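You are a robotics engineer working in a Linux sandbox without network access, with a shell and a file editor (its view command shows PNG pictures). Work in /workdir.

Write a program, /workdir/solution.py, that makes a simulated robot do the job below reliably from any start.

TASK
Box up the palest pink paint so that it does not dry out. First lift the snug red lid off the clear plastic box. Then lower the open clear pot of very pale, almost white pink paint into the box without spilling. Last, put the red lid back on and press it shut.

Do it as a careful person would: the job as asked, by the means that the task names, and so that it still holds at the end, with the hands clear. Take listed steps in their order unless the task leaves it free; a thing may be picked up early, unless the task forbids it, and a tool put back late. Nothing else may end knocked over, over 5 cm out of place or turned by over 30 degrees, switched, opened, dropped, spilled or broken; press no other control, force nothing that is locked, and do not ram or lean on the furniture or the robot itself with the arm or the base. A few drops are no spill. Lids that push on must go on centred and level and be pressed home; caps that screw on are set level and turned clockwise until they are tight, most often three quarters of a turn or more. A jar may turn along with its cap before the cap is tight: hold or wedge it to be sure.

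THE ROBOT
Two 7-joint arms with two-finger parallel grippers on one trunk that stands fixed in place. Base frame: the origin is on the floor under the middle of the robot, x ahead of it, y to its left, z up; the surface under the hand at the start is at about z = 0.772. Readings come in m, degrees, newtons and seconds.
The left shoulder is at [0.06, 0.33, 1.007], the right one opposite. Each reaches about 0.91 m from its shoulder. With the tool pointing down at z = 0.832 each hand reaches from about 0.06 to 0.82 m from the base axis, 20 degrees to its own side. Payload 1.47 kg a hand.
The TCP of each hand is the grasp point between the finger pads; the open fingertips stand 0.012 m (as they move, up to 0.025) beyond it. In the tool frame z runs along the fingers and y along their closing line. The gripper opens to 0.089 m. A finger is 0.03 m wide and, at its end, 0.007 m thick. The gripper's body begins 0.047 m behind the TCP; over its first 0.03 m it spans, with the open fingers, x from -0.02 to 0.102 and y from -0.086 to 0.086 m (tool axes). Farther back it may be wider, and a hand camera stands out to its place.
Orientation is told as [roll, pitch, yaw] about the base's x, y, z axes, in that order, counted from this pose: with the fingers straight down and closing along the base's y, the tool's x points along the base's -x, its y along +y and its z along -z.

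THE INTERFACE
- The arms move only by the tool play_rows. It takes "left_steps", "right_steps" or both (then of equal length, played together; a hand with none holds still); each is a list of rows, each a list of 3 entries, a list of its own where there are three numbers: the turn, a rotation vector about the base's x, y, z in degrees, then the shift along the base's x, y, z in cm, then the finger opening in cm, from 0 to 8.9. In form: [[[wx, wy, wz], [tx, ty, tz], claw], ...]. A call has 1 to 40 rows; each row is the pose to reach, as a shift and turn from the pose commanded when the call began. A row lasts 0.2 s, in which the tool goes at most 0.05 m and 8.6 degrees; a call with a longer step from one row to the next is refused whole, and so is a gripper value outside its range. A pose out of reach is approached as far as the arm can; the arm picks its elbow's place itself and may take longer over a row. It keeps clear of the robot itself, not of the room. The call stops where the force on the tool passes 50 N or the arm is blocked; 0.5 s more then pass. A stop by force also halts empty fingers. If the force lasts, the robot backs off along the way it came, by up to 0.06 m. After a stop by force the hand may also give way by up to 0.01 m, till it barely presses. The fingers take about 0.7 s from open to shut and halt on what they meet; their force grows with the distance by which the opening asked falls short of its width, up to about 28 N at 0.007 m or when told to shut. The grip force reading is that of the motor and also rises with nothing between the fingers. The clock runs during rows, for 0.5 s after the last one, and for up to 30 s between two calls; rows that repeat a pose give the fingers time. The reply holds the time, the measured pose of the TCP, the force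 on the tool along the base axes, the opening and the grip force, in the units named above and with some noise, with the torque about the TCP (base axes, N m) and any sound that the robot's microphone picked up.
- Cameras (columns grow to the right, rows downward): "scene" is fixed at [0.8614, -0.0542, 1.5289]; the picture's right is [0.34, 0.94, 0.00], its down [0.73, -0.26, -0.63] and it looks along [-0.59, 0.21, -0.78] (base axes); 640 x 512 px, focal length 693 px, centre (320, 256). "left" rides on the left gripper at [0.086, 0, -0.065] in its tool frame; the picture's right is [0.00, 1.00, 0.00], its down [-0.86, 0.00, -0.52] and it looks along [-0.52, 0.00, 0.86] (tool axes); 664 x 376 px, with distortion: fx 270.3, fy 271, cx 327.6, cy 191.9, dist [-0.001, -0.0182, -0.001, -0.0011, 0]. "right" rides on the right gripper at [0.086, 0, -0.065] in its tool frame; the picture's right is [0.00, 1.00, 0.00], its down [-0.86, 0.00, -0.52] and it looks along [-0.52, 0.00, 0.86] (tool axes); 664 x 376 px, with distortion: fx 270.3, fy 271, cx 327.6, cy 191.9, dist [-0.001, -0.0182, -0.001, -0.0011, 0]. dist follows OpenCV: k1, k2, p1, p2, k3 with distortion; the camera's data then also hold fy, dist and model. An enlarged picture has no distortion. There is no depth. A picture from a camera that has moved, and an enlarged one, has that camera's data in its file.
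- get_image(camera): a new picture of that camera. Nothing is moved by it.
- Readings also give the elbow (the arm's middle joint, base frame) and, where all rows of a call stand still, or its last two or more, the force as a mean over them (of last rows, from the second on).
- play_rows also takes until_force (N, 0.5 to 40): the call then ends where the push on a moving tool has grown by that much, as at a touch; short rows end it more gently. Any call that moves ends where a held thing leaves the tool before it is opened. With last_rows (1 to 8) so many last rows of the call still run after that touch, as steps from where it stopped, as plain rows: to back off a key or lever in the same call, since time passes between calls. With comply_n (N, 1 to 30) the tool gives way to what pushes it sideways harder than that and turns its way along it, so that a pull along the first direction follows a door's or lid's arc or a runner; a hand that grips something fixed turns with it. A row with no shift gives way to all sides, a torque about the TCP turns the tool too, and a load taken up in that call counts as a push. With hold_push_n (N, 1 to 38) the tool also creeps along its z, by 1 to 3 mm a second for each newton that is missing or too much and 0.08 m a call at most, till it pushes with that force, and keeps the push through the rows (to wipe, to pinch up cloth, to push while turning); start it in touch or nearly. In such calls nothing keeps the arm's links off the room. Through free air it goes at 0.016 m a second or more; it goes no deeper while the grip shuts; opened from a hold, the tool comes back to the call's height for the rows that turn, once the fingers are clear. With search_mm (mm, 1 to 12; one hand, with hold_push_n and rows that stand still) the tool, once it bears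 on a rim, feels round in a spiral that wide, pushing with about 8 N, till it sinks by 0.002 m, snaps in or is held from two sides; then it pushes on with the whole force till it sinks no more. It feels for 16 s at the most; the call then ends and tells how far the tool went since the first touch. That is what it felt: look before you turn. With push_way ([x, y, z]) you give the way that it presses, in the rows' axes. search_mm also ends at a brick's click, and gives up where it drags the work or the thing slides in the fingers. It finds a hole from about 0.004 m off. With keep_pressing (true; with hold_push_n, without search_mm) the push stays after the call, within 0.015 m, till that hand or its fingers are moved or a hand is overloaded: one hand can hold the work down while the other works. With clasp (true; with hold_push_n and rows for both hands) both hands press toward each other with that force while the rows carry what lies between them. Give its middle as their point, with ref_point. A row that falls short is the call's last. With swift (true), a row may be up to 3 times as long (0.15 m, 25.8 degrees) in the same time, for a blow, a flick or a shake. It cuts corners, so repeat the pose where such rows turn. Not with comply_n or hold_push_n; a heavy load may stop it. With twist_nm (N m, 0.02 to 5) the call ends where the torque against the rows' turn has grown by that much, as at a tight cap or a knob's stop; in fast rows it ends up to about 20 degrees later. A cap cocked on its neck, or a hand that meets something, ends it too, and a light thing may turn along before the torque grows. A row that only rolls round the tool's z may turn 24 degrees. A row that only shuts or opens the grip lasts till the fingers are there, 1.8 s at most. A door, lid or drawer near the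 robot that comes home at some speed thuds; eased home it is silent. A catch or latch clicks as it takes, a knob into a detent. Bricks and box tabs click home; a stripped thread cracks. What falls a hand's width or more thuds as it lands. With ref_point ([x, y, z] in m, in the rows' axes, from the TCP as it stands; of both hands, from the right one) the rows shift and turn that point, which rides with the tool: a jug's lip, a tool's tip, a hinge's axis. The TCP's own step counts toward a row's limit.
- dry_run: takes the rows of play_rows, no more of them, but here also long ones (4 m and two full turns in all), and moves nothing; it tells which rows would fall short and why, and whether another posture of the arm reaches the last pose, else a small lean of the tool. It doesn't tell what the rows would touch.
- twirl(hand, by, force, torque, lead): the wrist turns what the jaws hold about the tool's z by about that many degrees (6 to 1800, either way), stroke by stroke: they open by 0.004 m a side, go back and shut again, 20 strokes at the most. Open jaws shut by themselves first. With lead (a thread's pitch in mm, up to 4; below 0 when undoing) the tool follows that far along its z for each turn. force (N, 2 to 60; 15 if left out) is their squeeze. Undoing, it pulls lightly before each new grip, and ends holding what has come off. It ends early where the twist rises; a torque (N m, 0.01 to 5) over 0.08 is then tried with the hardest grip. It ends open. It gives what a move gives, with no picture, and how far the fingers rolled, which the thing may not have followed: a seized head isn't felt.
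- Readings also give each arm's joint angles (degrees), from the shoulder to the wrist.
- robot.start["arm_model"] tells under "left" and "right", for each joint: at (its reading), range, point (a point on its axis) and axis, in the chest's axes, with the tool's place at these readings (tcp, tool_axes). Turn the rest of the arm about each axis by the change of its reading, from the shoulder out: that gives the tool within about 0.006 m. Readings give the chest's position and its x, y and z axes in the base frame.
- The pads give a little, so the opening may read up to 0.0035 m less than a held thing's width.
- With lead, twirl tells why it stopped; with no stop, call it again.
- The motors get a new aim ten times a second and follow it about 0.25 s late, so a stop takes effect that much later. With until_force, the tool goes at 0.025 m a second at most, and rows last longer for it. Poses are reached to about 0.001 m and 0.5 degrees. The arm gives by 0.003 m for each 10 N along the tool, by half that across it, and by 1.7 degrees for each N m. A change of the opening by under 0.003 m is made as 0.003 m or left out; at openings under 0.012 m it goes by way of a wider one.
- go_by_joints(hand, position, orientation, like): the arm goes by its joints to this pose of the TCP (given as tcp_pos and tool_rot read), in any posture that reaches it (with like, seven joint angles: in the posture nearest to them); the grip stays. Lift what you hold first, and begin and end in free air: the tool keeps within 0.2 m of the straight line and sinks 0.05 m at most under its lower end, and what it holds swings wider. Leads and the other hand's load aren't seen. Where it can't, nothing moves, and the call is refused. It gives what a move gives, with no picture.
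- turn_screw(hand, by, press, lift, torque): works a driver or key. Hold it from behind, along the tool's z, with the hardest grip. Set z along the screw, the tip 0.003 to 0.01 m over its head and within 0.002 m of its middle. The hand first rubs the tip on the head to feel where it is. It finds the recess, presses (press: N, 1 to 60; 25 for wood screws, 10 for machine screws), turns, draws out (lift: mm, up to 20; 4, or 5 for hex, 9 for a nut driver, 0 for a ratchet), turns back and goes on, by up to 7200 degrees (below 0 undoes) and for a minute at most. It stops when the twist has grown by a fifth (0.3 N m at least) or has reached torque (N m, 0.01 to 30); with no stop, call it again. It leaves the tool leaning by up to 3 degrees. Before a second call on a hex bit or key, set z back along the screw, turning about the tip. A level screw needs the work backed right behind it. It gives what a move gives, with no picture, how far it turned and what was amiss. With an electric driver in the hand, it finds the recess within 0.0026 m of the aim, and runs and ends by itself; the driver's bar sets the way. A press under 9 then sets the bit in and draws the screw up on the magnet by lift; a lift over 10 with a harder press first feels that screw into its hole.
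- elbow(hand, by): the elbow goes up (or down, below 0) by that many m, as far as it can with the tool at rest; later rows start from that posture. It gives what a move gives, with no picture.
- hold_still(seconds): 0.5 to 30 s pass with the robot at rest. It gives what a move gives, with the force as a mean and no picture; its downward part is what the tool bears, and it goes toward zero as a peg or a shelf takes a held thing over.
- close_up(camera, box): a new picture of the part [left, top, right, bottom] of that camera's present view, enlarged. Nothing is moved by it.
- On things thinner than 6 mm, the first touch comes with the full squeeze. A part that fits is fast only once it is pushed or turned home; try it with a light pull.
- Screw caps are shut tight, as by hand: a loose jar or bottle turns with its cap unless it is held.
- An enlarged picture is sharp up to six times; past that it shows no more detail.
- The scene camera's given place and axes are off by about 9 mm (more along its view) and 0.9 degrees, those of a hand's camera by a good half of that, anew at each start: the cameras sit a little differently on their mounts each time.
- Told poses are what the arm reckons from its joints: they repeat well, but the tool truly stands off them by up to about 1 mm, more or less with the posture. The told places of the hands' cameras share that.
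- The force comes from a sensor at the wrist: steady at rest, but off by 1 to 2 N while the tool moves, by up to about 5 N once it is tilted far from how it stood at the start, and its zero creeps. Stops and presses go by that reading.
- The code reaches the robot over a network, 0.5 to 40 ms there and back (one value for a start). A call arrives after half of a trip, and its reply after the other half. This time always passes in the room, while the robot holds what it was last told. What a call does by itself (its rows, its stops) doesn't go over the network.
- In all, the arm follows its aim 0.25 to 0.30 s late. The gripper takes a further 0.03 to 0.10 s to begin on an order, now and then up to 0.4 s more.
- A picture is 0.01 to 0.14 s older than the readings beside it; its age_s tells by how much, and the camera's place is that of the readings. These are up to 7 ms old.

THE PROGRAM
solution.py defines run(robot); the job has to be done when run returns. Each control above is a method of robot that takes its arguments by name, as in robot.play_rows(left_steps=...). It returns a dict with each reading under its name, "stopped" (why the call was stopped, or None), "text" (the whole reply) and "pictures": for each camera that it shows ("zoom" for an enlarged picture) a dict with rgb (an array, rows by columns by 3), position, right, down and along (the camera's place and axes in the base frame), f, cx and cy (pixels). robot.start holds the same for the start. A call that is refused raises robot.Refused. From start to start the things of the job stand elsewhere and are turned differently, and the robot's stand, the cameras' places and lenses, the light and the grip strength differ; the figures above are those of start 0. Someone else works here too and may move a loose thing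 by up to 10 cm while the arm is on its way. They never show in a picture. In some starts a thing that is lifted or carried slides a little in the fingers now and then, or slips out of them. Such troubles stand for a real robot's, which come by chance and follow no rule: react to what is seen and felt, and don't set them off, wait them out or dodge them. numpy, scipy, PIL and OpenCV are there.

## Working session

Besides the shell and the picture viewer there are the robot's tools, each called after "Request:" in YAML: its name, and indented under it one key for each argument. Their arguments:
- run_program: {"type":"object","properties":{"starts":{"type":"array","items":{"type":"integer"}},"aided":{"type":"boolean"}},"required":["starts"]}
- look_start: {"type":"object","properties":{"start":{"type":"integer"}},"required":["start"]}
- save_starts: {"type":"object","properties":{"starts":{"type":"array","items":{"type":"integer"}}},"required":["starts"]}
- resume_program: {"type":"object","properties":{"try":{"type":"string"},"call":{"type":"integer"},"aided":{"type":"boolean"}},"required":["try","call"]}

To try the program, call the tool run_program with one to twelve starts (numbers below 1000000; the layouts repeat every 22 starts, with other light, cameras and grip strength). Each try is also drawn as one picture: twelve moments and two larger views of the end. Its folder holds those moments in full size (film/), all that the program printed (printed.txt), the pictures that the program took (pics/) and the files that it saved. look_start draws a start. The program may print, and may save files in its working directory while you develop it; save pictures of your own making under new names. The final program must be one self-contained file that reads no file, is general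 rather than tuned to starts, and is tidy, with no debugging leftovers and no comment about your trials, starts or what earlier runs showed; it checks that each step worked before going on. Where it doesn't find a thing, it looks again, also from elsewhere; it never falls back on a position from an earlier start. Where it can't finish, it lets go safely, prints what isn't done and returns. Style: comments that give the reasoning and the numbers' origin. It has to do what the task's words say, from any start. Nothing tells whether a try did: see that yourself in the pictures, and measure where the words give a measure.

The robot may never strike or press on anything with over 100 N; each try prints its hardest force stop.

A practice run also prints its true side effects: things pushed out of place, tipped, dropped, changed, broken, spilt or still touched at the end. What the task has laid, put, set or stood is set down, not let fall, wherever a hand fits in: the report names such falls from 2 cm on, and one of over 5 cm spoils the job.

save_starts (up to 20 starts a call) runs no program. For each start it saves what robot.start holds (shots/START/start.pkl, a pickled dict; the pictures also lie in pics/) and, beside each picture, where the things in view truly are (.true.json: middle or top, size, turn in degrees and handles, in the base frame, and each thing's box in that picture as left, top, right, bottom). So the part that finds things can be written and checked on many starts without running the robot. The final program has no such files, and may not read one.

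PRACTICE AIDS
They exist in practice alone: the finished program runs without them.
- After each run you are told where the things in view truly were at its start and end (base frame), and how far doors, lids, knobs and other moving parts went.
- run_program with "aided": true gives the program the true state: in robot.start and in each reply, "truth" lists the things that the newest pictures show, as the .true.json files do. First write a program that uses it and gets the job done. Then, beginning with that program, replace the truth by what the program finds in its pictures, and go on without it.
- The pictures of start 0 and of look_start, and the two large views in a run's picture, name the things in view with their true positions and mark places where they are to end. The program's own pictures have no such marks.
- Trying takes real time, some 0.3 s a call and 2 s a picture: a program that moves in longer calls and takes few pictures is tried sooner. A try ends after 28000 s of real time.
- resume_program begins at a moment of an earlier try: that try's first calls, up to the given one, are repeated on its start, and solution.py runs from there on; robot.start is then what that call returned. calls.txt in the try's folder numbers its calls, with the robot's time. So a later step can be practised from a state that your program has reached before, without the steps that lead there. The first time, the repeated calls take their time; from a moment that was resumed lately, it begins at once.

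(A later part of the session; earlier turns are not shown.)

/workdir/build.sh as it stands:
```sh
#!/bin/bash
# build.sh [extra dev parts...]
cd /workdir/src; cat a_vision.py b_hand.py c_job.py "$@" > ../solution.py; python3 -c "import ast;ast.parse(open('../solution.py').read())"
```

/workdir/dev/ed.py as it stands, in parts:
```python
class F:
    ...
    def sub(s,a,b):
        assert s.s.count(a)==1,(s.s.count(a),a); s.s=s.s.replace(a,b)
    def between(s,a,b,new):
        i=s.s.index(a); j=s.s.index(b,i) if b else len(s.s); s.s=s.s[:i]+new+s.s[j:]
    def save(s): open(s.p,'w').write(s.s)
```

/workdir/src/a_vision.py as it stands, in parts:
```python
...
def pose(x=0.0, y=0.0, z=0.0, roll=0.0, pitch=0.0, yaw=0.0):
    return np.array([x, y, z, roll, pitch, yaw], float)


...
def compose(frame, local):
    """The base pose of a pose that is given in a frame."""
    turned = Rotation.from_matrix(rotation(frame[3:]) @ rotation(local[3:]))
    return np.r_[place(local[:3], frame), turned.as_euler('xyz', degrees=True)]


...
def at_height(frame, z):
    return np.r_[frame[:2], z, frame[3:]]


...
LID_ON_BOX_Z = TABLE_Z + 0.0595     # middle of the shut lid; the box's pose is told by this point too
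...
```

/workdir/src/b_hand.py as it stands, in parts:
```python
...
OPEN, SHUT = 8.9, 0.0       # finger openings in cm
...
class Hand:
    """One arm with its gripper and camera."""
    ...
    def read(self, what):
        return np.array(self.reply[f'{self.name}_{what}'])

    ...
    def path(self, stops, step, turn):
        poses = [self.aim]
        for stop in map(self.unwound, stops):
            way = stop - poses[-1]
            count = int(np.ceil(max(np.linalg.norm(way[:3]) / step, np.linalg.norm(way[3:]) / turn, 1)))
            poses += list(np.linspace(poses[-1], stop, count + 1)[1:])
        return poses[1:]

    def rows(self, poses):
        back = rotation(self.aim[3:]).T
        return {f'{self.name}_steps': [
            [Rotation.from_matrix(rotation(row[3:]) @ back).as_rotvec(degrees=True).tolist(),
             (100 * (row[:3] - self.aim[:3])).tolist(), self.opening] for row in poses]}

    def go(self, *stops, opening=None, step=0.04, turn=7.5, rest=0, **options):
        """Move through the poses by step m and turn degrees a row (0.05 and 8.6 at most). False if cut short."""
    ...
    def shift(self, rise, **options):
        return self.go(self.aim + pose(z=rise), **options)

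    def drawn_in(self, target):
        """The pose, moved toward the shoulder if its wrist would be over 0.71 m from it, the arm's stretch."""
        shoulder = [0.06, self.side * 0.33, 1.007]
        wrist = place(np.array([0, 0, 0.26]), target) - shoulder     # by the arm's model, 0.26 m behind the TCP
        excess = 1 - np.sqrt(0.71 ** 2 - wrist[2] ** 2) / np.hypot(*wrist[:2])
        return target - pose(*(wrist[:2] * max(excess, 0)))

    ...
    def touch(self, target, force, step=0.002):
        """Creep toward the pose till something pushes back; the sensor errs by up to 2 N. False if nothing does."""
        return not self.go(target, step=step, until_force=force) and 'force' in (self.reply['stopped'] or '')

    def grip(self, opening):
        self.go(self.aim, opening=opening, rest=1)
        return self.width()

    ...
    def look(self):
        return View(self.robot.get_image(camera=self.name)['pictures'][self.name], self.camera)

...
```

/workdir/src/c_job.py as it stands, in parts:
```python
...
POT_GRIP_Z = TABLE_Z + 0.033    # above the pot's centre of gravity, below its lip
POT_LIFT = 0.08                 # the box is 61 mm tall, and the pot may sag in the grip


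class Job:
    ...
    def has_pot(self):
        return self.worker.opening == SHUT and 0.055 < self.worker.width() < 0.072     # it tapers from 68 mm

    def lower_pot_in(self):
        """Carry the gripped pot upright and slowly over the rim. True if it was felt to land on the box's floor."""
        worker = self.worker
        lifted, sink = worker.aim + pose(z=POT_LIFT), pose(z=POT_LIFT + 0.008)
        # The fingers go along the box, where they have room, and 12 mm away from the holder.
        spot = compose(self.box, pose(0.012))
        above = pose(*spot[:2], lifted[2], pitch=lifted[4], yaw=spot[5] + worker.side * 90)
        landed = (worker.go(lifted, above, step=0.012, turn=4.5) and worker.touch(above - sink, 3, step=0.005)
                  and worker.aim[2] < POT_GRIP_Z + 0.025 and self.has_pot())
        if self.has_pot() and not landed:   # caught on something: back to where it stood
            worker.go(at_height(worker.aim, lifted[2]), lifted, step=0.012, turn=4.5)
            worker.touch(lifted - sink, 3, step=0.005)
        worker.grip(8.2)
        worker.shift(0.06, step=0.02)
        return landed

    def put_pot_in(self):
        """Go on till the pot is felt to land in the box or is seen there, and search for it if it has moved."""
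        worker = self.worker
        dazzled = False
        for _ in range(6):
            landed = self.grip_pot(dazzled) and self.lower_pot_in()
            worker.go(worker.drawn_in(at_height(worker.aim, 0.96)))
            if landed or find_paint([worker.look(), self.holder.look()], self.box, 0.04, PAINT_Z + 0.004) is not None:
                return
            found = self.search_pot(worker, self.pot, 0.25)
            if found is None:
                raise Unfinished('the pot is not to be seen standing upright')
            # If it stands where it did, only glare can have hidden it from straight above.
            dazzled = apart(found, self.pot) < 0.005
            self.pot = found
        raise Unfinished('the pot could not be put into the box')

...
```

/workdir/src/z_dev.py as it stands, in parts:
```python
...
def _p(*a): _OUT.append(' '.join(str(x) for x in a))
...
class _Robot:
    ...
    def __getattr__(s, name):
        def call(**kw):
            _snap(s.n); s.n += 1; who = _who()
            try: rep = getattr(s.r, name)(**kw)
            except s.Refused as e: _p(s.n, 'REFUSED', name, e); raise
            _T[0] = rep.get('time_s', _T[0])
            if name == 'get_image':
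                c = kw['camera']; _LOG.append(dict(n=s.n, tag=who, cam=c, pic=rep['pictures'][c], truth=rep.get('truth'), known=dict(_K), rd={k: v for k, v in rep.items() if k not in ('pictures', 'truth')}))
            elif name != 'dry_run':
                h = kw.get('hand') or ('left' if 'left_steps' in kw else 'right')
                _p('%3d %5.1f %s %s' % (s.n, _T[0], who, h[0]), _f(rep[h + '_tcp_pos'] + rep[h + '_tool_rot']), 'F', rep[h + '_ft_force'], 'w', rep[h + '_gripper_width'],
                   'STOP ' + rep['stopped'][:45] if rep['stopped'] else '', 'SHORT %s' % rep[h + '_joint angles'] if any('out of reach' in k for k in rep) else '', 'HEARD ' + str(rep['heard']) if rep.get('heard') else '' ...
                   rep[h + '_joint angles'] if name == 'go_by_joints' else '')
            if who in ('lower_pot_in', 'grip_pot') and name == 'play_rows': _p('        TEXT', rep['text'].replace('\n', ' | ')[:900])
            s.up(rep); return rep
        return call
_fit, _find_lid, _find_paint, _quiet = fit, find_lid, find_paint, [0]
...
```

```bash
cd /workdir && ls runs/040_start1120/pics runs/040_start1120/film && python - <<'EOF'
from PIL import Image
import glob
F=sorted(glob.glob('runs/040_start1120/pics/*.png'))[-3:]
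print(F)
M=Image.new('RGB',(1364,760))
for f in F:
    im=Image.open(f)
    if 'scene' in f: M.paste(im.crop((140,230,400,512)).resize((700,760),Image.LANCZOS),(0,0))
    else: M.paste(im,(700,0 if 'left' in f else 380))
M.save('/tmp/m.png')
EOF
```

```text
runs/040_start1120/film:
00_0s.png
01_8s.png
02_22s.png
03_28s.png
04_43s.png
05_51s.png
06_63s.png
07_68s.png
08_82s.png
09_88s.png
10_97s.png
11_97s.png

runs/040_start1120/pics:
079_scene.json
079_scene.png
080_left.json
080_left.png
081_right.json
081_right.png
['runs/040_start1120/pics/079_scene.png', 'runs/040_start1120/pics/080_left.png', 'runs/040_start1120/pics/081_right.png']
```

View /tmp/m.png

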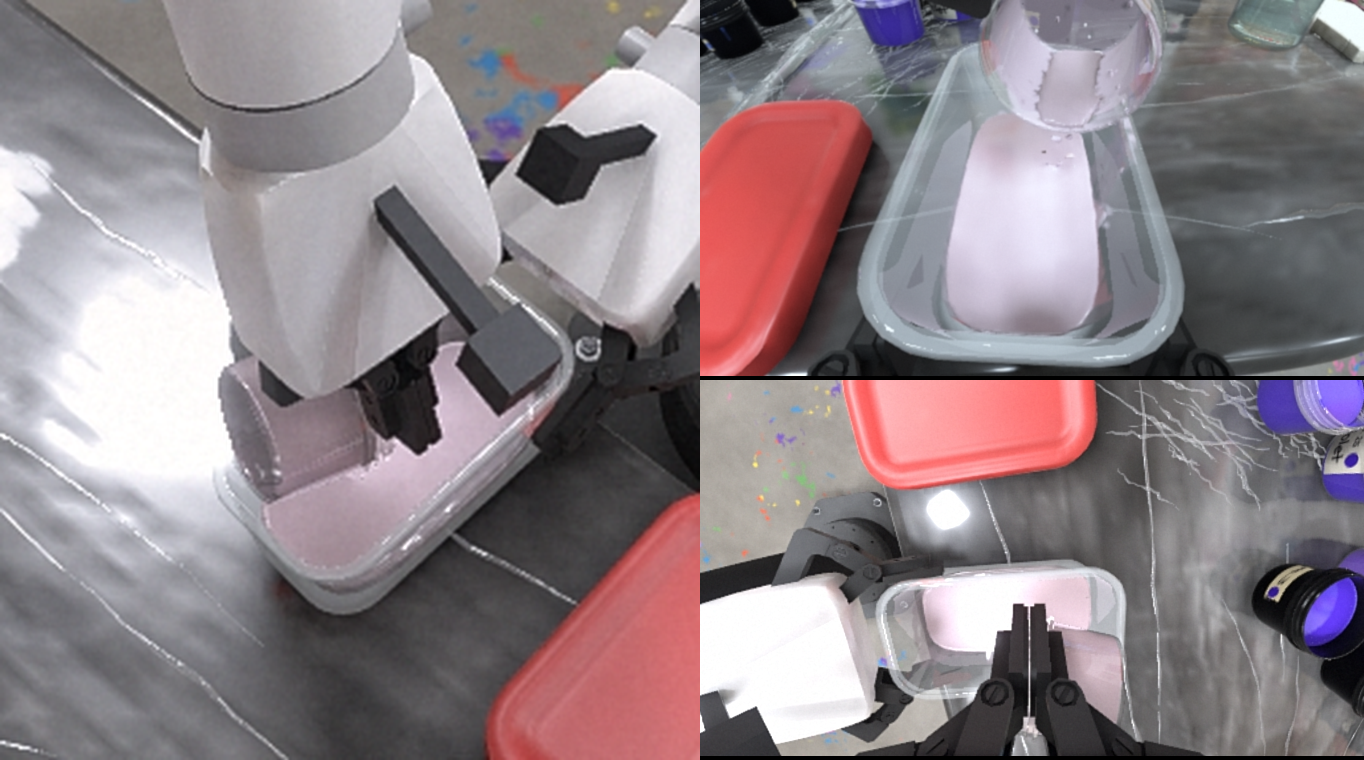

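```bash
cd /workdir && cat > src/x_step.py <<'EOF'


def _show(tag, rep):
    T = {t['name'][:3]: t for t in rep.get('truth') or [] if t['name'] in ('odds box', 'pot of pale pink paint')}
    print(tag, rep['time_s'], 'R', rep['right_tcp_pos'], rep['right_tool_rot'], 'F', rep['right_ft_force'], 'w', rep['right_gripper_width'], rep['right_grasp_force'],
          'L', rep['left_tcp_pos'], rep['left_ft_force'], [(k, t['centre'], t['yaw'], t['tilt']) for k, t in T.items()], (rep.get('stopped') or '')[:60])


def run(robot):
    h = Hand(robot, 'right'); h.opening = SHUT
    _show('start', robot.start)
    P = h.path([pose(0.590, 0.048, 0.8857, pitch=15, yaw=-90)], 0.012, 4.7)
    print(len(P))
    parts = SPLIT(P)
    for part in parts:
        h.reply = robot.play_rows(**h.rows(part)); h.aim = part[-1]
        _show('row', h.reply)
        if h.reply['stopped']: break
EOF
cat src/a_vision.py src/b_hand.py src/x_step.py > solution.py; echo "SPLIT = lambda P: [P[:7]] + [[p] for p in P[7:]]" >> solution.py
```

```text
(no output)
```

Request:
resume_program:
  try: "038_start1120"
  call: 62
  aided: true

```text
start 1120: the program ran to its end; ended at 100 s after 7 calls; force stops 0; side effects: pale pink pot is still touched; lid box is still touched; picture: runs/041_start1120/film.png
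truly, at the start (base frame, m): odds box middle [0.58, 0.05, 0.802], turned 0.0 degrees; pot of pale pink paint middle [0.723, -0.071, 0.799], turned -159.0 degrees; lid middle [0.58, 0.05, 0.831], turned 0.0 degrees
truly, at the end (base frame, m): odds box middle [0.58, 0.051, 0.802], turned 0.0 degrees; pot of pale pink paint middle [0.591, 0.047, 0.858], turned -75.0 degrees; lid middle [0.58, 0.189, 0.785], turned -1.0 degrees; pot of violet paint middle [0.827, 0.005, 0.799], turned -143.0 degrees; pot of violet paint middle [0.821, 0.169, 0.799], turned -139.0 degrees; pot of violet paint middle [0.881, 0.112, 0.855], turned -121.0 degrees; pot lid middle [0.881, 0.111, 0.822], turned -125.0 degrees; pot of violet paint middle [0.881, 0.111, 0.799], turned -125.0 degrees; pot of purple paint middle [0.903, 0.008, 0.799], turned -141.0 degrees; pot of violet paint middle [0.898, 0.186, 0.799], turned -137.0 degrees; pot of violet paint middle [0.908, -0.083, 0.799], turned 28.0 degrees; rinse jar middle [0.81, -0.245, 0.822], turned -90.0 degrees; pot of violet paint middle [0.962, 0.119, 0.855], turned -122.0 degrees; pot lid middle [0.962, 0.119, 0.822], turned -112.0 degrees; pot of violet paint middle [0.962, 0.119, 0.799], turned -112.0 degrees; pot of violet paint middle [0.972, 0.203, 0.855], turned -146.0 degrees
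start 93.1 R [0.677, -0.0293, 0.8847] [0.2, 14.6, -149.4] F [0.0, -0.5, -1.3] w 0.0636 26.3 L [0.5209, 0.0508, 0.7988] [0.0, 0.2, 0.2] [('odd', [0.58, 0.051, 0.802], 0.0, 0), ('pot', [0.677, -0.03, 0.856], -133.0, 3)] 
13
row 95.1 R [0.6313, 0.0134, 0.8884] [0.0, 15.1, -117.4] F [-0.1, 0.3, 3.2] w 0.0636 26.7 L [0.5211, 0.0506, 0.7988] [0.1, -0.7, 0.5] [('odd', [0.581, 0.05, 0.802], 0.0, 0), ('pot', [0.632, 0.013, 0.86], -102.0, 2)] 
row 95.8 R [0.6243, 0.0186, 0.8885] [0.1, 14.9, -112.7] F [1.8, -0.3, 2.6] w 0.0636 27.3 L [0.5208, 0.0509, 0.7987] [-0.1, -0.3, 0.4] [('odd', [0.58, 0.051, 0.802], 0.0, 0), ('pot', [0.625, 0.018, 0.86], -98.0, 3)] 
row 96.6 R [0.618, 0.0244, 0.8882] [0.3, 14.9, -108.1] F [1.9, -1.3, 3.0] w 0.0636 26.1 L [0.5207, 0.0509, 0.7987] [-1.2, 0.7, 0.8] [('odd', [0.58, 0.051, 0.802], 0.0, 0), ('pot', [0.619, 0.024, 0.86], -93.0, 3)] 
row 97.3 R [0.6108, 0.0297, 0.8872] [0.0, 15.1, -103.8] F [1.3, -0.4, 2.8] w 0.0636 26.5 L [0.5204, 0.0509, 0.7988] [-1.0, 0.4, 0.4] [('odd', [0.58, 0.051, 0.802], 0.0, 0), ('pot', [0.612, 0.029, 0.859], -89.0, 3)] 
row 98.0 R [0.6034, 0.0361, 0.8865] [0.2, 14.6, -98.8] F [1.0, -0.6, 1.5] w 0.0636 26.4 L [0.5206, 0.0508, 0.7987] [-0.8, 0.3, 0.4] [('odd', [0.58, 0.051, 0.802], 0.0, 0), ('pot', [0.604, 0.035, 0.858], -84.0, 5)] 
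row 98.9 R [0.5964, 0.0419, 0.8859] [-0.1, 14.9, -94.7] F [0.2, -0.2, -1.3] w 0.0636 26.4 L [0.5211, 0.0507, 0.7988] [0.1, -0.1, 0.4] [('odd', [0.58, 0.051, 0.802], 0.0, 0), ('pot', [0.597, 0.041, 0.858], -80.0, 5)] 
row 99.6 R [0.5905, 0.0476, 0.886] [-0.1, 14.9, -89.9] F [0.1, -0.1, -1.3] w 0.0631 26.6 L [0.521, 0.0507, 0.7988] [0.2, -0.2, 0.2] [('odd', [0.58, 0.051, 0.802], 0.0, 0), ('pot', [0.591, 0.047, 0.858], -75.0, 5)]
```

```bash
cd /workdir && cp dev/final_v1.py solution.py
```

```text
(no output)
```

```bash
cd /workdir && python - <<'EOF'
import glob,re
out=[]
for f in sorted(glob.glob('runs/*/trace.txt')):
    T=open(f).read().split('\n'); L=[]
    for k,l in enumerate(T):
        if ' lower_pot_in ' in l and 'TEXT' not in l:
            p=[float(x) for x in re.search(r'\[(.*?)\]',l).group(1).split()]
            w=float(re.search(r' w ([\d.]+)',l).group(1))
            tr=[x for x in T[k+1:k+4] if 'TRUE pot' in x]
            if w<0.075: L.append((round(p[2]),round(p[4]),round(w*1000,1),'S' if 'STOP' in l else '', tr[0].split('TRUE pot')[1] if tr else ''))
    if L: out.append((f.split('/')[1],L))
import numpy as np
land=[[x[0] for x in L if x[3]=='S'] for _,L in out]
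print(len(out), sorted(l[0] for l in land if l))
for n,L in out:
    l=[x[0] for x in L if x[3]=='S']
    if not l or l[0]>812 or len(l)>1: print(n,L)
EOF
sed -n 1,310p src/a_vision.py
```

```text
72 [803, 804, 805, 806, 808, 808, 808, 808, 808, 808, 808, 808, 808, 808, 808, 808, 808, 809, 809, 809, 809, 809, 809, 809, 809, 809, 809, 809, 809, 809, 809, 809, 809, 809, 809, 809, 809, 809, 809, 809, 809, 809, 809, 809, 809, 809, 809, 809, 809, 809, 809, 809, 809, 809, 809, 809, 809, 810, 810, 810, 810, 810, 810, 810, 810, 810, 810, 810, 812, 812, 821, 824]
024_start25 [(880, 0, 65.2, '', ' [0.596, -0.004, 0.86] yaw -97.0 tilt 2'), (824, 0, 65.2, 'S', ' [0.596, -0.004, 0.804] yaw -97.0 tilt 2')]
025_start36 [(885, 0, 63.1, '', ' [0.543, 0.048, 0.868] yaw 75.0 tilt 1'), (821, 0, 63.1, 'S', ' [0.543, 0.049, 0.804] yaw 75.0 tilt 1')]
"""Box up the palest pink paint: lid off, pot in, lid back on and pressed shut.

The empty box is so light that it would come up with its snug lid, so one hand (the holder)
grips its near end all the time while the other (the worker) moves the lid and the pot.
Everything is located by fitting its known outline to the edges in the hand cameras' pictures.

A pose is [x, y, z, roll, pitch, yaw] in the base frame, in metres and degrees.
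"""
from collections import namedtuple

import cv2
import numpy as np
from scipy.ndimage import gaussian_filter1d, map_coordinates
from scipy.spatial.transform import Rotation


# ------------------------------------------------------------------------------------ geometry

def pose(x=0.0, y=0.0, z=0.0, roll=0.0, pitch=0.0, yaw=0.0):
    return np.array([x, y, z, roll, pitch, yaw], float)


def rotation(angles):
    return Rotation.from_euler('xyz', angles, degrees=True).as_matrix()


def place(points, frame):
    """Base coordinates of points that are given in a frame."""
    return points @ rotation(frame[3:]).T + frame[:3]


def compose(frame, local):
    """The base pose of a pose that is given in a frame."""
    turned = Rotation.from_matrix(rotation(frame[3:]) @ rotation(local[3:]))
    return np.r_[place(local[:3], frame), turned.as_euler('xyz', degrees=True)]


def relative(frame, other):
    """A base pose as seen from a frame; the inverse of compose."""
    back = rotation(frame[3:]).T
    turned = Rotation.from_matrix(back @ rotation(other[3:]))
    return np.r_[back @ (other[:3] - frame[:3]), turned.as_euler('xyz', degrees=True)]


def at_height(frame, z):
    return np.r_[frame[:2], z, frame[3:]]


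def level(frame, z):
    """The same place and heading, but level and at the height z."""
    return pose(frame[0], frame[1], z, yaw=frame[5])


def tilt(frame):
    return np.degrees(np.arccos(min(1.0, rotation(frame[3:])[2, 2])))


def apart(a, b):
    return np.hypot(a[0] - b[0], a[1] - b[1])


def ring(half_x, half_y, radius, z):
    """Points round a rectangle with rounded corners (a circle if the radius fills it)."""
    arc = np.radians(np.linspace(0, 90, 9))
    corners = []
    for quarter, (sx, sy) in enumerate(((1, 1), (-1, 1), (-1, -1), (1, -1))):
        angle = arc + quarter * np.pi / 2
        corners.append(np.c_[sx * (half_x - radius) + radius * np.cos(angle),
                             sy * (half_y - radius) + radius * np.sin(angle), np.full(len(arc), z)])
    return np.vstack(corners)


# -------------------------------------------------------------------------------------- things

# A shape is the convex hull of its points. In the named shade it is lighter than what lies round it.
Shape = namedtuple('Shape', 'points shade')

TABLE_Z = 0.772                     # as stated for the robot; the other sizes are measured on the things
LID_ON_BOX_Z = TABLE_Z + 0.0595     # middle of the shut lid; the box's pose is told by this point too
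LID_ON_TABLE_Z = TABLE_Z + 0.013
PAINT_Z = TABLE_Z + 0.046           # surface of the paint in the standing pot
PAINT_RADIUS = 0.0315

# The lid is 170 x 98 x 17 mm, with 29 mm corners and a top edge rounded by 4.6 x 3 mm.
LID = Shape(np.vstack([ring(0.085, 0.049, 0.0293, -0.0085)] +
                      [ring(0.085 - inset, 0.049 - inset, 0.0293 - inset, 0.0055 + rise)
                       for inset, rise in ((0, 0), (0.00035, 0.00115), (0.00135, 0.0021),
                                           (0.00285, 0.0028), (0.0046, 0.003))]), 'red')
# The bead round the open box's mouth, as it shows against the darker table.
RIM = Shape(np.vstack([ring(0.0816, 0.0451, 0.0264, z) for z in (-0.0016, 0.0002)]), 'white')


# -------------------------------------------------------------------------------------- seeing

class Camera:
    """How a camera truly sits against its told place: a pose in its own axes."""

    def __init__(self):
        self.error = pose()


class View:
    """One picture and the place that it was taken from."""

    def __init__(self, picture, camera):
        self.camera = camera
        self.position = np.array(picture['position'])
        self.axes = np.column_stack([picture['right'], picture['down'], picture['along']])
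        self.focal = np.array([picture['f'], picture.get('fy', picture['f'])])
        self.centre = np.array([picture['cx'], picture['cy']]) - 0.5    # pixel 0 has its middle at 0.5
        self.distortion = picture.get('dist', [0.0] * 5)
        self.rgb = picture['rgb'].astype(np.float32)
        self.shades = {'red': self.rgb[..., 0] - self.rgb[..., 1:].mean(2), 'white': self.rgb.min(2)}

    def rays(self, points, error=None):
        """Where points lie in an ideal picture of focal length 1."""
        error = self.camera.error if error is None else error
        seen = ((points - self.position) @ self.axes - error[:3]) @ rotation(error[3:])
        return seen[..., :2] / np.maximum(seen[..., 2:], 0.005)

    def project(self, points, error=None):
        k1, k2, p1, p2, k3 = self.distortion
        x, y = np.moveaxis(self.rays(points, error), -1, 0)
        r2 = np.minimum(x * x + y * y, 2.5)     # beyond the picture's corners the lens formula folds back
        gain = 1 + r2 * (k1 + r2 * (k2 + r2 * k3))
        return self.centre + self.focal * np.stack([x * gain + 2 * p1 * x * y + p2 * (r2 + 2 * x * x),
                                                    y * gain + 2 * p2 * x * y + p1 * (r2 + 2 * y * y)], -1)

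    def shows(self, pixels, margin=4):
        return np.all((pixels > margin) & (pixels < np.array(self.rgb.shape[1::-1]) - 1 - margin), -1)

    def from_above(self, z):
        """The picture redrawn on the cells of GRID at the height z; NaN where it shows nothing."""
        pixels = self.project(np.dstack([GRID, np.full(GRID.shape[:2], z)]))
        flat = cv2.remap(self.rgb, pixels.astype(np.float32), None, cv2.INTER_LINEAR)
        flat[~self.shows(pixels, 1)] = np.nan
        return flat

    def edges(self, shape, frame, reach):
        """Look across the expected outline, reach pixels each way, for the steepest fall in shade.

        Gives the outline's points that have such an edge, the edges' pixels, their normals, and
        how many points of the outline lie in the picture.
        """
        hull = cv2.convexHull(self.rays(place(shape.points, frame)).astype(np.float32), returnPoints=False)
        corners = shape.points[np.r_[hull[:, 0], hull[0, 0]]]
        sides = np.diff(corners, axis=0)
        run = np.r_[0, np.cumsum(np.linalg.norm(sides, axis=1))]
        along = (np.arange(160) + 0.5) / 160 * run[-1]
        side = np.searchsorted(run, along) - 1
        points = corners[side] + sides[side] * ((along - run[side]) / np.diff(run)[side])[:, None]
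        pixels = self.project(place(points, frame))
        tangents = self.project(place(points + 0.01 * sides[side], frame)) - pixels
        tangents /= np.linalg.norm(tangents, axis=1, keepdims=True) + 1e-12
        usable = self.shows(pixels)
        if shape is LID:    # a flap, 66 mm wide, hangs from each end and hides the lower edge there
            usable &= (points[:, 2] > 0.003) | (abs(points[:, 1]) > 0.033)
        points, pixels, tangents = points[usable], pixels[usable], tangents[usable]
        normals = tangents[:, ::-1] * [1, -1]

        steps = np.arange(-reach - 3, reach + 3.1, 0.5)     # 3 px more for the smoothing to work on
        probes = pixels[:, None] + normals[:, None] * steps[:, None]
        profile = np.mean([map_coordinates(self.shades[shape.shade], (probes + k * tangents[:, None]).T[::-1],
                                           order=1, mode='nearest').T for k in (-1.5, 0, 1.5)], 0)
        if shape is LID and reach > 4:      # a glint on the border has red beyond it, so such dips are filled
            profile = np.maximum.accumulate(profile[:, ::-1], 1)[:, ::-1]
        fall = -2 * gaussian_filter1d(profile, 2, axis=1, order=1, mode='nearest')     # grey levels a pixel
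        best = np.argmax(fall[:, 6:-6], 1) + 6
        before, peak, after = (fall[np.arange(len(best)), best + k] for k in (-1, 0, 1))
        vertex = 0.5 * (before - after) / np.minimum(before - 2 * peak + after, -1e-6)
        found = pixels + normals * (steps[best] + 0.5 * vertex)[:, None]
        sharp = (peak > 4) & (peak >= before) & (peak >= after) & self.shows(found)   # grain stays under 4
        return points[sharp], found[sharp], normals[sharp], len(points)


# The part of the table that the arms can reach, in cells of about one pixel of the scene camera.
CELL = 0.002
GRID = np.stack(np.meshgrid(np.arange(0.2, 0.95, CELL), np.arange(-0.5, 0.5, CELL), indexing='ij'), -1)

# support: for each view, the share of the outline in the picture that has an edge within a pixel. The true
# pose has 0.9 or more, less what the fingers hide; a wrong one can match two sides at best, about 0.6.
# doubt: the standard error of each entry of the pose.
Fit = namedtuple('Fit', 'pose support doubt')

STANDING = pose(0.02, 0.02, 0.001, 0.1, 0.1, 10)    # how far a guess may be off for a thing on the table
LOOSE = pose(0.02, 0.02, 0.02, 15, 15, 15)          # and for one that may hang or lie askew
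FIXED = pose()
MOUNT = pose(0.005, 0.005, 0.01, 0.6, 0.6, 0.6)     # the stated error of a hand camera's place


def fit(shape, views, guess, spread, reach=16, camera=None):
    """Move the shape from its guessed pose till its outline lies on the edges in all views.

    With a camera, the error of that camera's mount is solved for as well, and stored in it.
    """
    start = np.r_[guess, camera.error if camera else FIXED]
    scale = np.r_[spread, MOUNT if camera else FIXED]
    free = np.diag(scale)[scale > 0]
    shift = np.zeros(len(free))     # from the start, in units of the spread

    def misses(values):
        return [((view.project(place(points, values[:6]), values[6:] if view.camera is camera else None)
                  - found) * normals).sum(1) for view, (points, found, normals, _) in zip(views, matches)]

    for pixels in [r for r in (48, 32, 16, 16, 8, 4, 2, 2) if r <= reach]:
        matches = [view.edges(shape, (start + shift @ free)[:6], pixels) for view in views]
        for _ in range(3):      # Gauss-Newton with Cauchy weights, so that fingers and glints count little
            values = start + shift @ free
            miss = np.concatenate(misses(values))
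            slopes = np.array([(np.concatenate(misses(values + 1e-4 * way)) - miss) / 1e-4 for way in free])
            weights = 1 / (1 + (miss / (pixels / 4)) ** 2)
            information = (slopes * weights) @ slopes.T + np.eye(len(free))
            shift -= np.linalg.solve(information, slopes @ (weights * miss) + shift)
        if camera:
            camera.error = (start + shift @ free)[6:]
    values = start + shift @ free
    support = [np.sum(abs(miss) < 1) / max(match[3], 40) for miss, match in zip(misses(values), matches)]
    return Fit(values[:6], np.array(support), (np.sqrt(np.diag(np.linalg.inv(information))) @ free)[:6])


def red_patch(view, z):
    """Pose of the largest red patch, taken to lie at the height z; None if it is too small for the lid."""
    red, green, blue = np.moveaxis(np.nan_to_num(view.from_above(z)), -1, 0)
    excess = red - (green + blue) / 2
    # The lid's red exceeds its green and blue, which are alike, by about half; its mirror image
    # in the steel table and the pink pictures stay under a third. Where red is clipped, less of it shows.
    mask = (excess > np.where(red > 250, 0.2, 0.33) * red) & (excess > 30) & (abs(green - blue) < 0.35 * excess)
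    contours, _ = cv2.findContours(mask.astype(np.uint8), cv2.RETR_EXTERNAL, cv2.CHAIN_APPROX_NONE)
    patch = max(contours, key=cv2.contourArea, default=None)
    if patch is None or cv2.contourArea(patch) * CELL ** 2 < 0.003:     # a fifth of the lid's top
        return None
    corners = GRID[0, 0] + CELL * cv2.boxPoints(cv2.minAreaRect(patch))[:, ::-1]
    dx, dy = max(corners[1] - corners[0], corners[2] - corners[1], key=np.linalg.norm)
    return pose(*corners.mean(0), z, yaw=(np.degrees(np.arctan2(dy, dx)) + 90) % 180 - 90)


# Heights and rolls at which the lid can come to rest: on the box, on the table, or leaning on the box.
ON_BOX = ((LID_ON_BOX_Z, 0),)
ANYHOW = ON_BOX + ((LID_ON_TABLE_Z, 0), (TABLE_Z + 0.04, 45), (TABLE_Z + 0.04, -45))


def find_lid(view, lies=ANYHOW):
    """The best fit of the lid to the red patch in the view, or None if there is no such patch."""
    patches = [(red_patch(view, z), roll) for z, roll in lies]
    fits = [fit(LID, [view], patch + pose(roll=roll), LOOSE, reach=32) for patch, roll in patches if patch is not None]
    return max(fits, key=lambda found: found.support[0], default=None)


ROUND = np.array([(np.cos(angle), np.sin(angle)) for angle in np.radians(np.arange(0, 360, 10))])


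def paint_marks(view):
    """For each cell of GRID, how much it looks like the middle of a disc of very pale paint; NaN if out of sight.

    The mark is the step in log brightness from the paint to the table beyond the pot's lip that three
    quarters of the way round reach. Paint makes a step of 0.3 or more, and nothing counts for more.
    """
    flat = view.from_above(PAINT_Z)
    light = np.log(flat.min(2) + 10)
    inside, outside = (np.array([np.roll(light, cells, (0, 1)) for cells in np.rint(ROUND * radius / CELL).astype(int)])
                       for radius in (PAINT_RADIUS - 0.004, PAINT_RADIUS + 0.0095))
    step = np.minimum(np.sort(inside - outside, 0)[len(ROUND) // 4] / 0.3, 1)
    # Least over greatest colour channel: over 0.85 for almost white paint, under 0.7 for lilac and light blue.
    colour = cv2.blur(np.nan_to_num(flat), (15, 15))
    paleness = colour.min(2) / (colour.max(2) + 1)
    return np.where(np.isnan(outside).any(0), np.nan, step * np.clip((paleness - 0.7) / 0.15, 0, 1))


def paint_edges(view, middles, z):
    """For circles round each middle, the share of the way round along which it gets darker within 3 mm.

    The first circle is the paint's edge. Three wider ones follow: a bright picture shows the pot's lip white too.
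    """
    light = []
    for radius in PAINT_RADIUS + 0.0015 * np.arange(-1, 5):
        circles = np.dstack([middles[:, None] + ROUND * radius, np.full((len(middles), len(ROUND)), z)])
        light.append(np.log(10 + map_coordinates(view.shades['white'], view.project(circles).T[::-1], order=1)))
    return np.tanh(np.subtract(light[:-2], light[2:]) / 0.12).mean(1)


def find_paint(views, near, within, z=PAINT_Z, witnesses=1):
    """Pose of the palest paint's surface in an upright pot within that distance of a place, or None.

    Glare and labels can be white and round too, but they shift from view to view.
    So the views vote, and a place that few of them show counts for less.
    """
    marks = np.array([paint_marks(view) for view in views])
    votes = cv2.blur(np.nansum(marks, 0) / (np.isfinite(marks).sum(0) + 1), (5, 5))
    votes[np.linalg.norm(GRID - near[:2], axis=2) > within] = -1
    cell = np.unravel_index(np.argmax(votes), votes.shape)
    if votes[cell] < 0.12:
        return None
    middles = GRID[cell] + np.mgrid[-0.008:0.0081:0.0005, -0.008:0.0081:0.0005].reshape(2, -1).T
    edges = [paint_edges(view, middles, z) for view, mark in zip(views, marks) if mark[cell] > 0.1]
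    # Paint has a crisp edge nearly all round; a patch of glare fades out.
    sights = [middles[np.argmax(edge[0])] for edge in edges if edge.max() > 0.62]
    return pose(*np.median(sights, 0), z) if len(sights) >= witnesses else None
```

```bash
cd /workdir && cat > solution.py <<'EOF'
def run(robot):
    r = robot.start
    print({k: r[k] for k in ('time_s', 'left_tcp_pos', 'left_ft_force', 'left_gripper_width', 'stopped')})
    print([t for t in r.get('truth') or [] if t['name'] in ('odds box', 'pot of pale pink paint')])
    for c in ('left', 'right'):
        r = robot.get_image(camera=c)
    print([t for t in r.get('truth') or [] if t['name'] in ('odds box', 'pot of pale pink paint')])
EOF
```

```text
(no output)
```

Request:
resume_program:
  try: "037_start1108"
  call: 62
  aided: true

```text
start 1108: the program ran to its end; ended at 96 s after 2 calls; force stops 0; side effects: pale pink pot is still touched; lid box is still touched; picture: runs/042_start1108/film.png
truly, at the start (base frame, m): odds box middle [0.48, 0.0, 0.802], turned 0.0 degrees; pot of pale pink paint middle [0.573, 0.15, 0.799], turned -51.0 degrees; lid middle [0.48, 0.0, 0.831], turned 0.0 degrees
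truly, at the end (base frame, m): odds box middle [0.481, 0.001, 0.802], turned 0.0 degrees; pot of pale pink paint middle [0.492, 0.002, 0.811], turned -44.0 degrees; lid middle [0.481, -0.139, 0.785], turned 1.0 degrees; pot of violet paint middle [0.727, -0.045, 0.799], turned -143.0 degrees; pot of violet paint middle [0.721, 0.119, 0.799], turned -139.0 degrees; pot lid middle [0.781, 0.061, 0.822], turned -125.0 degrees; pot of violet paint middle [0.781, 0.062, 0.855], turned -121.0 degrees; pot of violet paint middle [0.781, 0.061, 0.799], turned -125.0 degrees; pot of violet paint middle [0.798, 0.136, 0.799], turned -137.0 degrees; pot of violet paint middle [0.808, -0.133, 0.799], turned 28.0 degrees; rinse jar middle [0.71, -0.295, 0.822], turned -90.0 degrees; pot of violet paint middle [0.862, 0.069, 0.799], turned -112.0 degrees; pot of violet paint middle [0.872, 0.153, 0.855], turned -146.0 degrees; pot lid middle [0.872, 0.153, 0.822], turned -154.0 degrees; pot of violet paint middle [0.872, 0.153, 0.799], turned -154.0 degrees; pot of pink paint middle [0.87, -0.177, 0.799], turned 28.0 degrees
{'time_s': 96.5, 'left_tcp_pos': [0.4921, -0.001, 0.8434], 'left_ft_force': [-0.2, -0.7, -1.3], 'left_gripper_width': 0.0637, 'stopped': "stopped in row 10 (left hand): the force on the tool changed by as much as was asked; the commanded pose now lies on the row's line, as far along as the tool got"}
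[{'name': 'odds box', 'centre': [0.481, 0.001, 0.802], 'size': [0.162, 0.09, 0.061], 'yaw': 0.0, 'tilt': 0, 'foot_top_z': [0.772, 0.833]}, {'name': 'pot of pale pink paint', 'centre': [0.492, 0.002, 0.811], 'size': [0.068, 0.068, 0.054], 'yaw': -44.0, 'tilt': 14, 'foot_top_z': [0.774, 0.849]}]
[{'name': 'odds box', 'centre': [0.481, 0.001, 0.802], 'size': [0.162, 0.09, 0.061], 'yaw': 0.0, 'tilt': 0, 'foot_top_z': [0.772, 0.833]}, {'name': 'pot of pale pink paint', 'centre': [0.492, 0.002, 0.811], 'size': [0.068, 0.068, 0.054], 'yaw': -44.0, 'tilt': 14, 'foot_top_z': [0.774, 0.849]}]
```

```bash
cd /workdir && cp dev/final_v1.py solution.py; cat dev/ed.py; cat src/x_drop.py | head -40
```

```text
class F:
    def __init__(s,p): s.p='/workdir/src/'+p; s.s=open(s.p).read()
    def sub(s,a,b):
        assert s.s.count(a)==1,(s.s.count(a),a); s.s=s.s.replace(a,b)
    def between(s,a,b,new):
        i=s.s.index(a); j=s.s.index(b,i) if b else len(s.s); s.s=s.s[:i]+new+s.s[j:]
    def save(s): open(s.p,'w').write(s.s)

# ---- injected lid drops
_rng = [None]; _left = dict(A=1, B=2)
_run0 = _run
def _run(robot):
    _rng[0] = np.random.default_rng(int(abs(robot.start['left_tcp_pos'][0]) * 1e4 + abs(robot.start['right_tcp_pos'][1]) * 1e6)); _run0(robot)
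def _drop(job, side, phase):
    w = job.worker; r = _rng[0]; _left[phase] -= 1
    off = r.uniform(0.015, 0.115); grip = relative(job.lid, w.aim)
    t = compose(compose(job.box, pose(r.uniform(-.004, .008), side * off, LID_LIFT + 0.002, yaw=r.uniform(-4, 4))), grip)
    w.go(at_height(w.aim, t[2]), t, step=0.025)
    w.grip(4.0); w.shift(0.01); w.grip(SHUT)
    _p('   INJECT', phase, 'off %.3f' % off, _K['lid']['centre'], _K['lid']['tilt'])
_park, _lay = Job.park_lid, Job.lay_lid_on
def park_lid(self):
    if _left['A'] and self.has_lid(): _drop(self, np.sign(relative(self.box, self.parking_place(relative(self.lid, self.worker.aim)))[1]), 'A')
    _park(self)
def lay_lid_on(self):
    off = relative(self.box, self.lid)[1]
    if _left['B'] and self.has_lid() and abs(off) > 0.1:
        _drop(self, np.sign(off), 'B'); self.drop_grip(); return
    _lay(self)
Job.park_lid, Job.lay_lid_on = park_lid, lay_lid_on
```

```bash
cd /workdir && python - <<'EOF'
import sys; sys.path.insert(0,'dev')
from ed import F
f=F('c_job.py')
f.sub("""POT_LIFT = 0.08                 # the box is 61 mm tall, and the pot may sag in the grip
""","""# The pot can slide 41 mm down before its lip leaves the fingertips, and hang 7 mm lower still if it tilts.
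# Carried this high, it passes over the box's 61 mm rim even then.
POT_CARRY_Z = POT_GRIP_Z + 0.11
""")
f.between("    def lower_pot_in(self):","    def put_pot_in(self):",'''    def set_pot_down(self):
        """Lower the pot till it stands. False if it meets nothing, or something as high as the box's rim.

        A pot that has slid in the fingers lands early. But one that only rubs a wall feels the same,
        so an early touch counts only if the pot then sinks no further.
        """
        worker = self.worker
        for _ in range(8):
            before = worker.aim[2]
            touched = worker.touch(at_height(worker.aim, POT_GRIP_Z - 0.008), 3, step=0.005)
            early = worker.aim[2] - POT_GRIP_Z      # 4 mm on the box's floor, and 60 mm or more on its rim
            if not (touched and self.has_pot()) or early > 0.055:
                break
            if early < 0.012 or before - worker.aim[2] < 0.002:
                return True
        return False

    def lower_pot_in(self):
        """Carry the gripped pot upright and slowly over the rim. True if it was felt to land on the box's floor."""
        worker = self.worker
        lifted = at_height(worker.aim, POT_CARRY_Z)
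        # The fingers go along the box, where they have room, and 12 mm away from the holder.
        spot = compose(self.box, pose(0.012))
        above = pose(*spot[:2], POT_CARRY_Z, pitch=lifted[4], yaw=spot[5] + worker.side * 90)
        landed = worker.go(lifted, above, step=0.012, turn=4.5) and self.set_pot_down()
        if self.has_pot() and not landed:   # caught on something: back to where it stood
            worker.go(at_height(worker.aim, POT_CARRY_Z), lifted, step=0.012, turn=4.5)
            self.set_pot_down()
        worker.grip(8.2)
        worker.shift(0.06, step=0.02)
        return landed

''')
f.save()
s=open('src/z_dev.py').read()
s=s.replace("""            if who in ('lower_pot_in', 'grip_pot') and name == 'play_rows': _p('        TEXT', rep['text'].replace('\\n', ' | ')[:900])
""","")
open('src/z_dev.py','w').write(s)
EOF
cat > src/x_res.py <<'EOF'

def _run(robot):
    job = Job(robot); job.holder, job.worker = job.hands
    job.worker.opening = job.holder.opening = SHUT
    job.box = pose(0.5795, 0.050, LID_ON_BOX_Z)
    job.worker.aim[4] = 15
    print('landed', job.lower_pot_in())
    job.worker.go(job.worker.drawn_in(at_height(job.worker.aim, 0.96)))
    job.holder.look(); job.worker.look()
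    print('\n'.join(_OUT))
EOF
./build.sh z_dev.py x_res.py
```

```text
(no output)
```

Request:
resume_program:
  try: "038_start1120"
  call: 62
  aided: true

```text
start 1120: the program ran to its end; ended at 106 s after 9 calls; force stops 0; side effects: lid box is still touched; picture: runs/043_start1120/film.png
truly, at the start (base frame, m): odds box middle [0.58, 0.05, 0.802], turned 0.0 degrees; pot of pale pink paint middle [0.723, -0.071, 0.799], turned -159.0 degrees; lid middle [0.58, 0.05, 0.831], turned 0.0 degrees
truly, at the end (base frame, m): odds box middle [0.58, 0.051, 0.802], turned 0.0 degrees; pot of pale pink paint middle [0.593, 0.05, 0.803], turned -74.0 degrees; lid middle [0.58, 0.189, 0.785], turned -1.0 degrees; pot of violet paint middle [0.827, 0.005, 0.799], turned -143.0 degrees; pot of violet paint middle [0.821, 0.169, 0.799], turned -139.0 degrees; pot of violet paint middle [0.881, 0.112, 0.855], turned -121.0 degrees; pot lid middle [0.881, 0.111, 0.822], turned -125.0 degrees; pot of violet paint middle [0.881, 0.111, 0.799], turned -125.0 degrees; pot of purple paint middle [0.903, 0.008, 0.799], turned -141.0 degrees; pot of violet paint middle [0.898, 0.186, 0.799], turned -137.0 degrees; pot of violet paint middle [0.908, -0.083, 0.799], turned 28.0 degrees; pot of violet paint middle [0.962, 0.119, 0.855], turned -122.0 degrees; rinse jar middle [0.81, -0.245, 0.822], turned -90.0 degrees; pot lid middle [0.962, 0.119, 0.822], turned -112.0 degrees; pot of violet paint middle [0.962, 0.119, 0.799], turned -112.0 degrees; pot of violet paint middle [0.972, 0.203, 0.855], turned -146.0 degrees
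landed True
        TRUE odd [0.58, 0.051, 0.802] yaw 0.0 tilt 0
        TRUE pot [0.677, -0.03, 0.856] yaw -133.0 tilt 3
        TRUE lid [0.58, 0.189, 0.785] yaw -1.0 tilt 3
  1  97.1 lower_pot_in r [592.1 50.6 915.2 0.0 14.6 -89.7] F [0.0, 0.0, -1.0] w 0.0636    
        TRUE pot [0.593, 0.051, 0.886] yaw -74.0 tilt 2
  2 100.0 set_pot_down r [591.8 50.4 856.2 0.0 14.5 -89.8] F [-0.1, -0.2, -1.2] w 0.0636    
        TRUE pot [0.593, 0.05, 0.827] yaw -74.0 tilt 3
  3 101.9 set_pot_down r [591.9 50.6 833.1 0.0 14.6 -89.8] F [0.2, -0.2, 0.5] w 0.0636 STOP stopped in row 7 (right hand): the force on t   
        TRUE pot [0.593, 0.051, 0.804] yaw -74.0 tilt 2
  4 102.8 set_pot_down r [591.8 50.6 833.1 0.0 14.6 -89.8] F [-0.2, -0.4, 0.7] w 0.0636 STOP stopped in row 2 (right hand): the force on t   
  5 104.0 lower_pot_in r [591.8 50.6 833.1 0.0 14.5 -89.8] F [0.1, -0.2, 0.3] w 0.082    
        TRUE pot [0.593, 0.05, 0.803] yaw -74.0 tilt 0
  6 105.3 lower_pot_in r [591.9 50.4 892.6 0.0 14.5 -89.8] F [0.0, -0.2, -0.4] w 0.082    
  7 106.3 - r [591.3 50.0 959.4 -0.1 14.5 -89.7] F [-0.5, -0.5, -0.4] w 0.082    
t 106.3
```

```bash
cd /workdir && ./build.sh
```

```text
(no output)
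```

```bash
cd /workdir && python - <<'EOF'
import sys; sys.path.insert(0,'dev')
from ed import F
f=F('c_job.py')
f.sub("POT_GRIP_Z - 0.008), 3, step=0.005)","POT_GRIP_Z - 0.008), 3, step=0.006)")
f.save()
EOF
cat > src/x_slide.py <<'EOF'

# ---- staged slide: the first grip is taken higher up the pot, and for some with the pot tilted in the fingers
_grip_pot, _lower, _staged = Job.grip_pot, Job.lower_pot_in, []
_run0 = _run
def _run(robot):
    r = np.random.default_rng(int(abs(robot.start['left_tcp_pos'][0]) * 1e4 + abs(robot.start['right_tcp_pos'][1]) * 1e6))
    _staged[:] = [(r.uniform(0.02, 0.036), r.choice([0, -9, 9]))]; _run0(robot)
def lower_pot_in(self):
    if _staged:
        s, t = _staged.pop(); w = self.worker
        w.grip(8.0); w.shift(s, step=0.01); w.grip(SHUT)
        if t:
            w.shift(0.012, step=0.006); w.go(w.aim + pose(pitch=t), turn=2)
        _p('   INJECT slide %.3f tilt %d' % (s, t))
    return _lower(self)
Job.lower_pot_in = lower_pot_in
EOF
./build.sh z_dev.py x_slide.py; diff <(cat src/a_vision.py src/b_hand.py src/c_job.py) dev/final_v1.py
```

```text
442,444c442
< # The pot can slide 41 mm down before its lip leaves the fingertips, and hang 7 mm lower still if it tilts.
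< # Carried this high, it passes over the box's 61 mm rim even then.
< POT_CARRY_Z = POT_GRIP_Z + 0.11
---
> POT_LIFT = 0.08                 # the box is 61 mm tall, and the pot may sag in the grip
884,900d881
<     def set_pot_down(self):
<         """Lower the pot till it stands. False if it meets nothing, or something as high as the box's rim.
< 
<         A pot that has slid in the fingers lands early. But one that only rubs a wall feels the same,
<         so an early touch counts only if the pot then sinks no further.
<         """
<         worker = self.worker
<         for _ in range(8):
<             before = worker.aim[2]
<             touched = worker.touch(at_height(worker.aim, POT_GRIP_Z - 0.008), 3, step=0.006)
<             early = worker.aim[2] - POT_GRIP_Z      # 4 mm on the box's floor, and 60 mm or more on its rim
<             if not (touched and self.has_pot()) or early > 0.055:
<                 break
<             if early < 0.012 or before - worker.aim[2] < 0.002:
<                 return True
<         return False
< 
904c885
<         lifted = at_height(worker.aim, POT_CARRY_Z)
---
>         lifted, sink = worker.aim + pose(z=POT_LIFT), pose(z=POT_LIFT + 0.008)
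907,908c888,890
<         above = pose(*spot[:2], POT_CARRY_Z, pitch=lifted[4], yaw=spot[5] + worker.side * 90)
<         landed = worker.go(lifted, above, step=0.012, turn=4.5) and self.set_pot_down()
---
>         above = pose(*spot[:2], lifted[2], pitch=lifted[4], yaw=spot[5] + worker.side * 90)
>         landed = (worker.go(lifted, above, step=0.012, turn=4.5) and worker.touch(above - sink, 3, step=0.005)
>                   and worker.aim[2] < POT_GRIP_Z + 0.025 and self.has_pot())
910,911c892,893
<             worker.go(at_height(worker.aim, POT_CARRY_Z), lifted, step=0.012, turn=4.5)
<             self.set_pot_down()
---
>             worker.go(at_height(worker.aim, lifted[2]), lifted, step=0.012, turn=4.5)
>             worker.touch(lifted - sink, 3, step=0.005)
```

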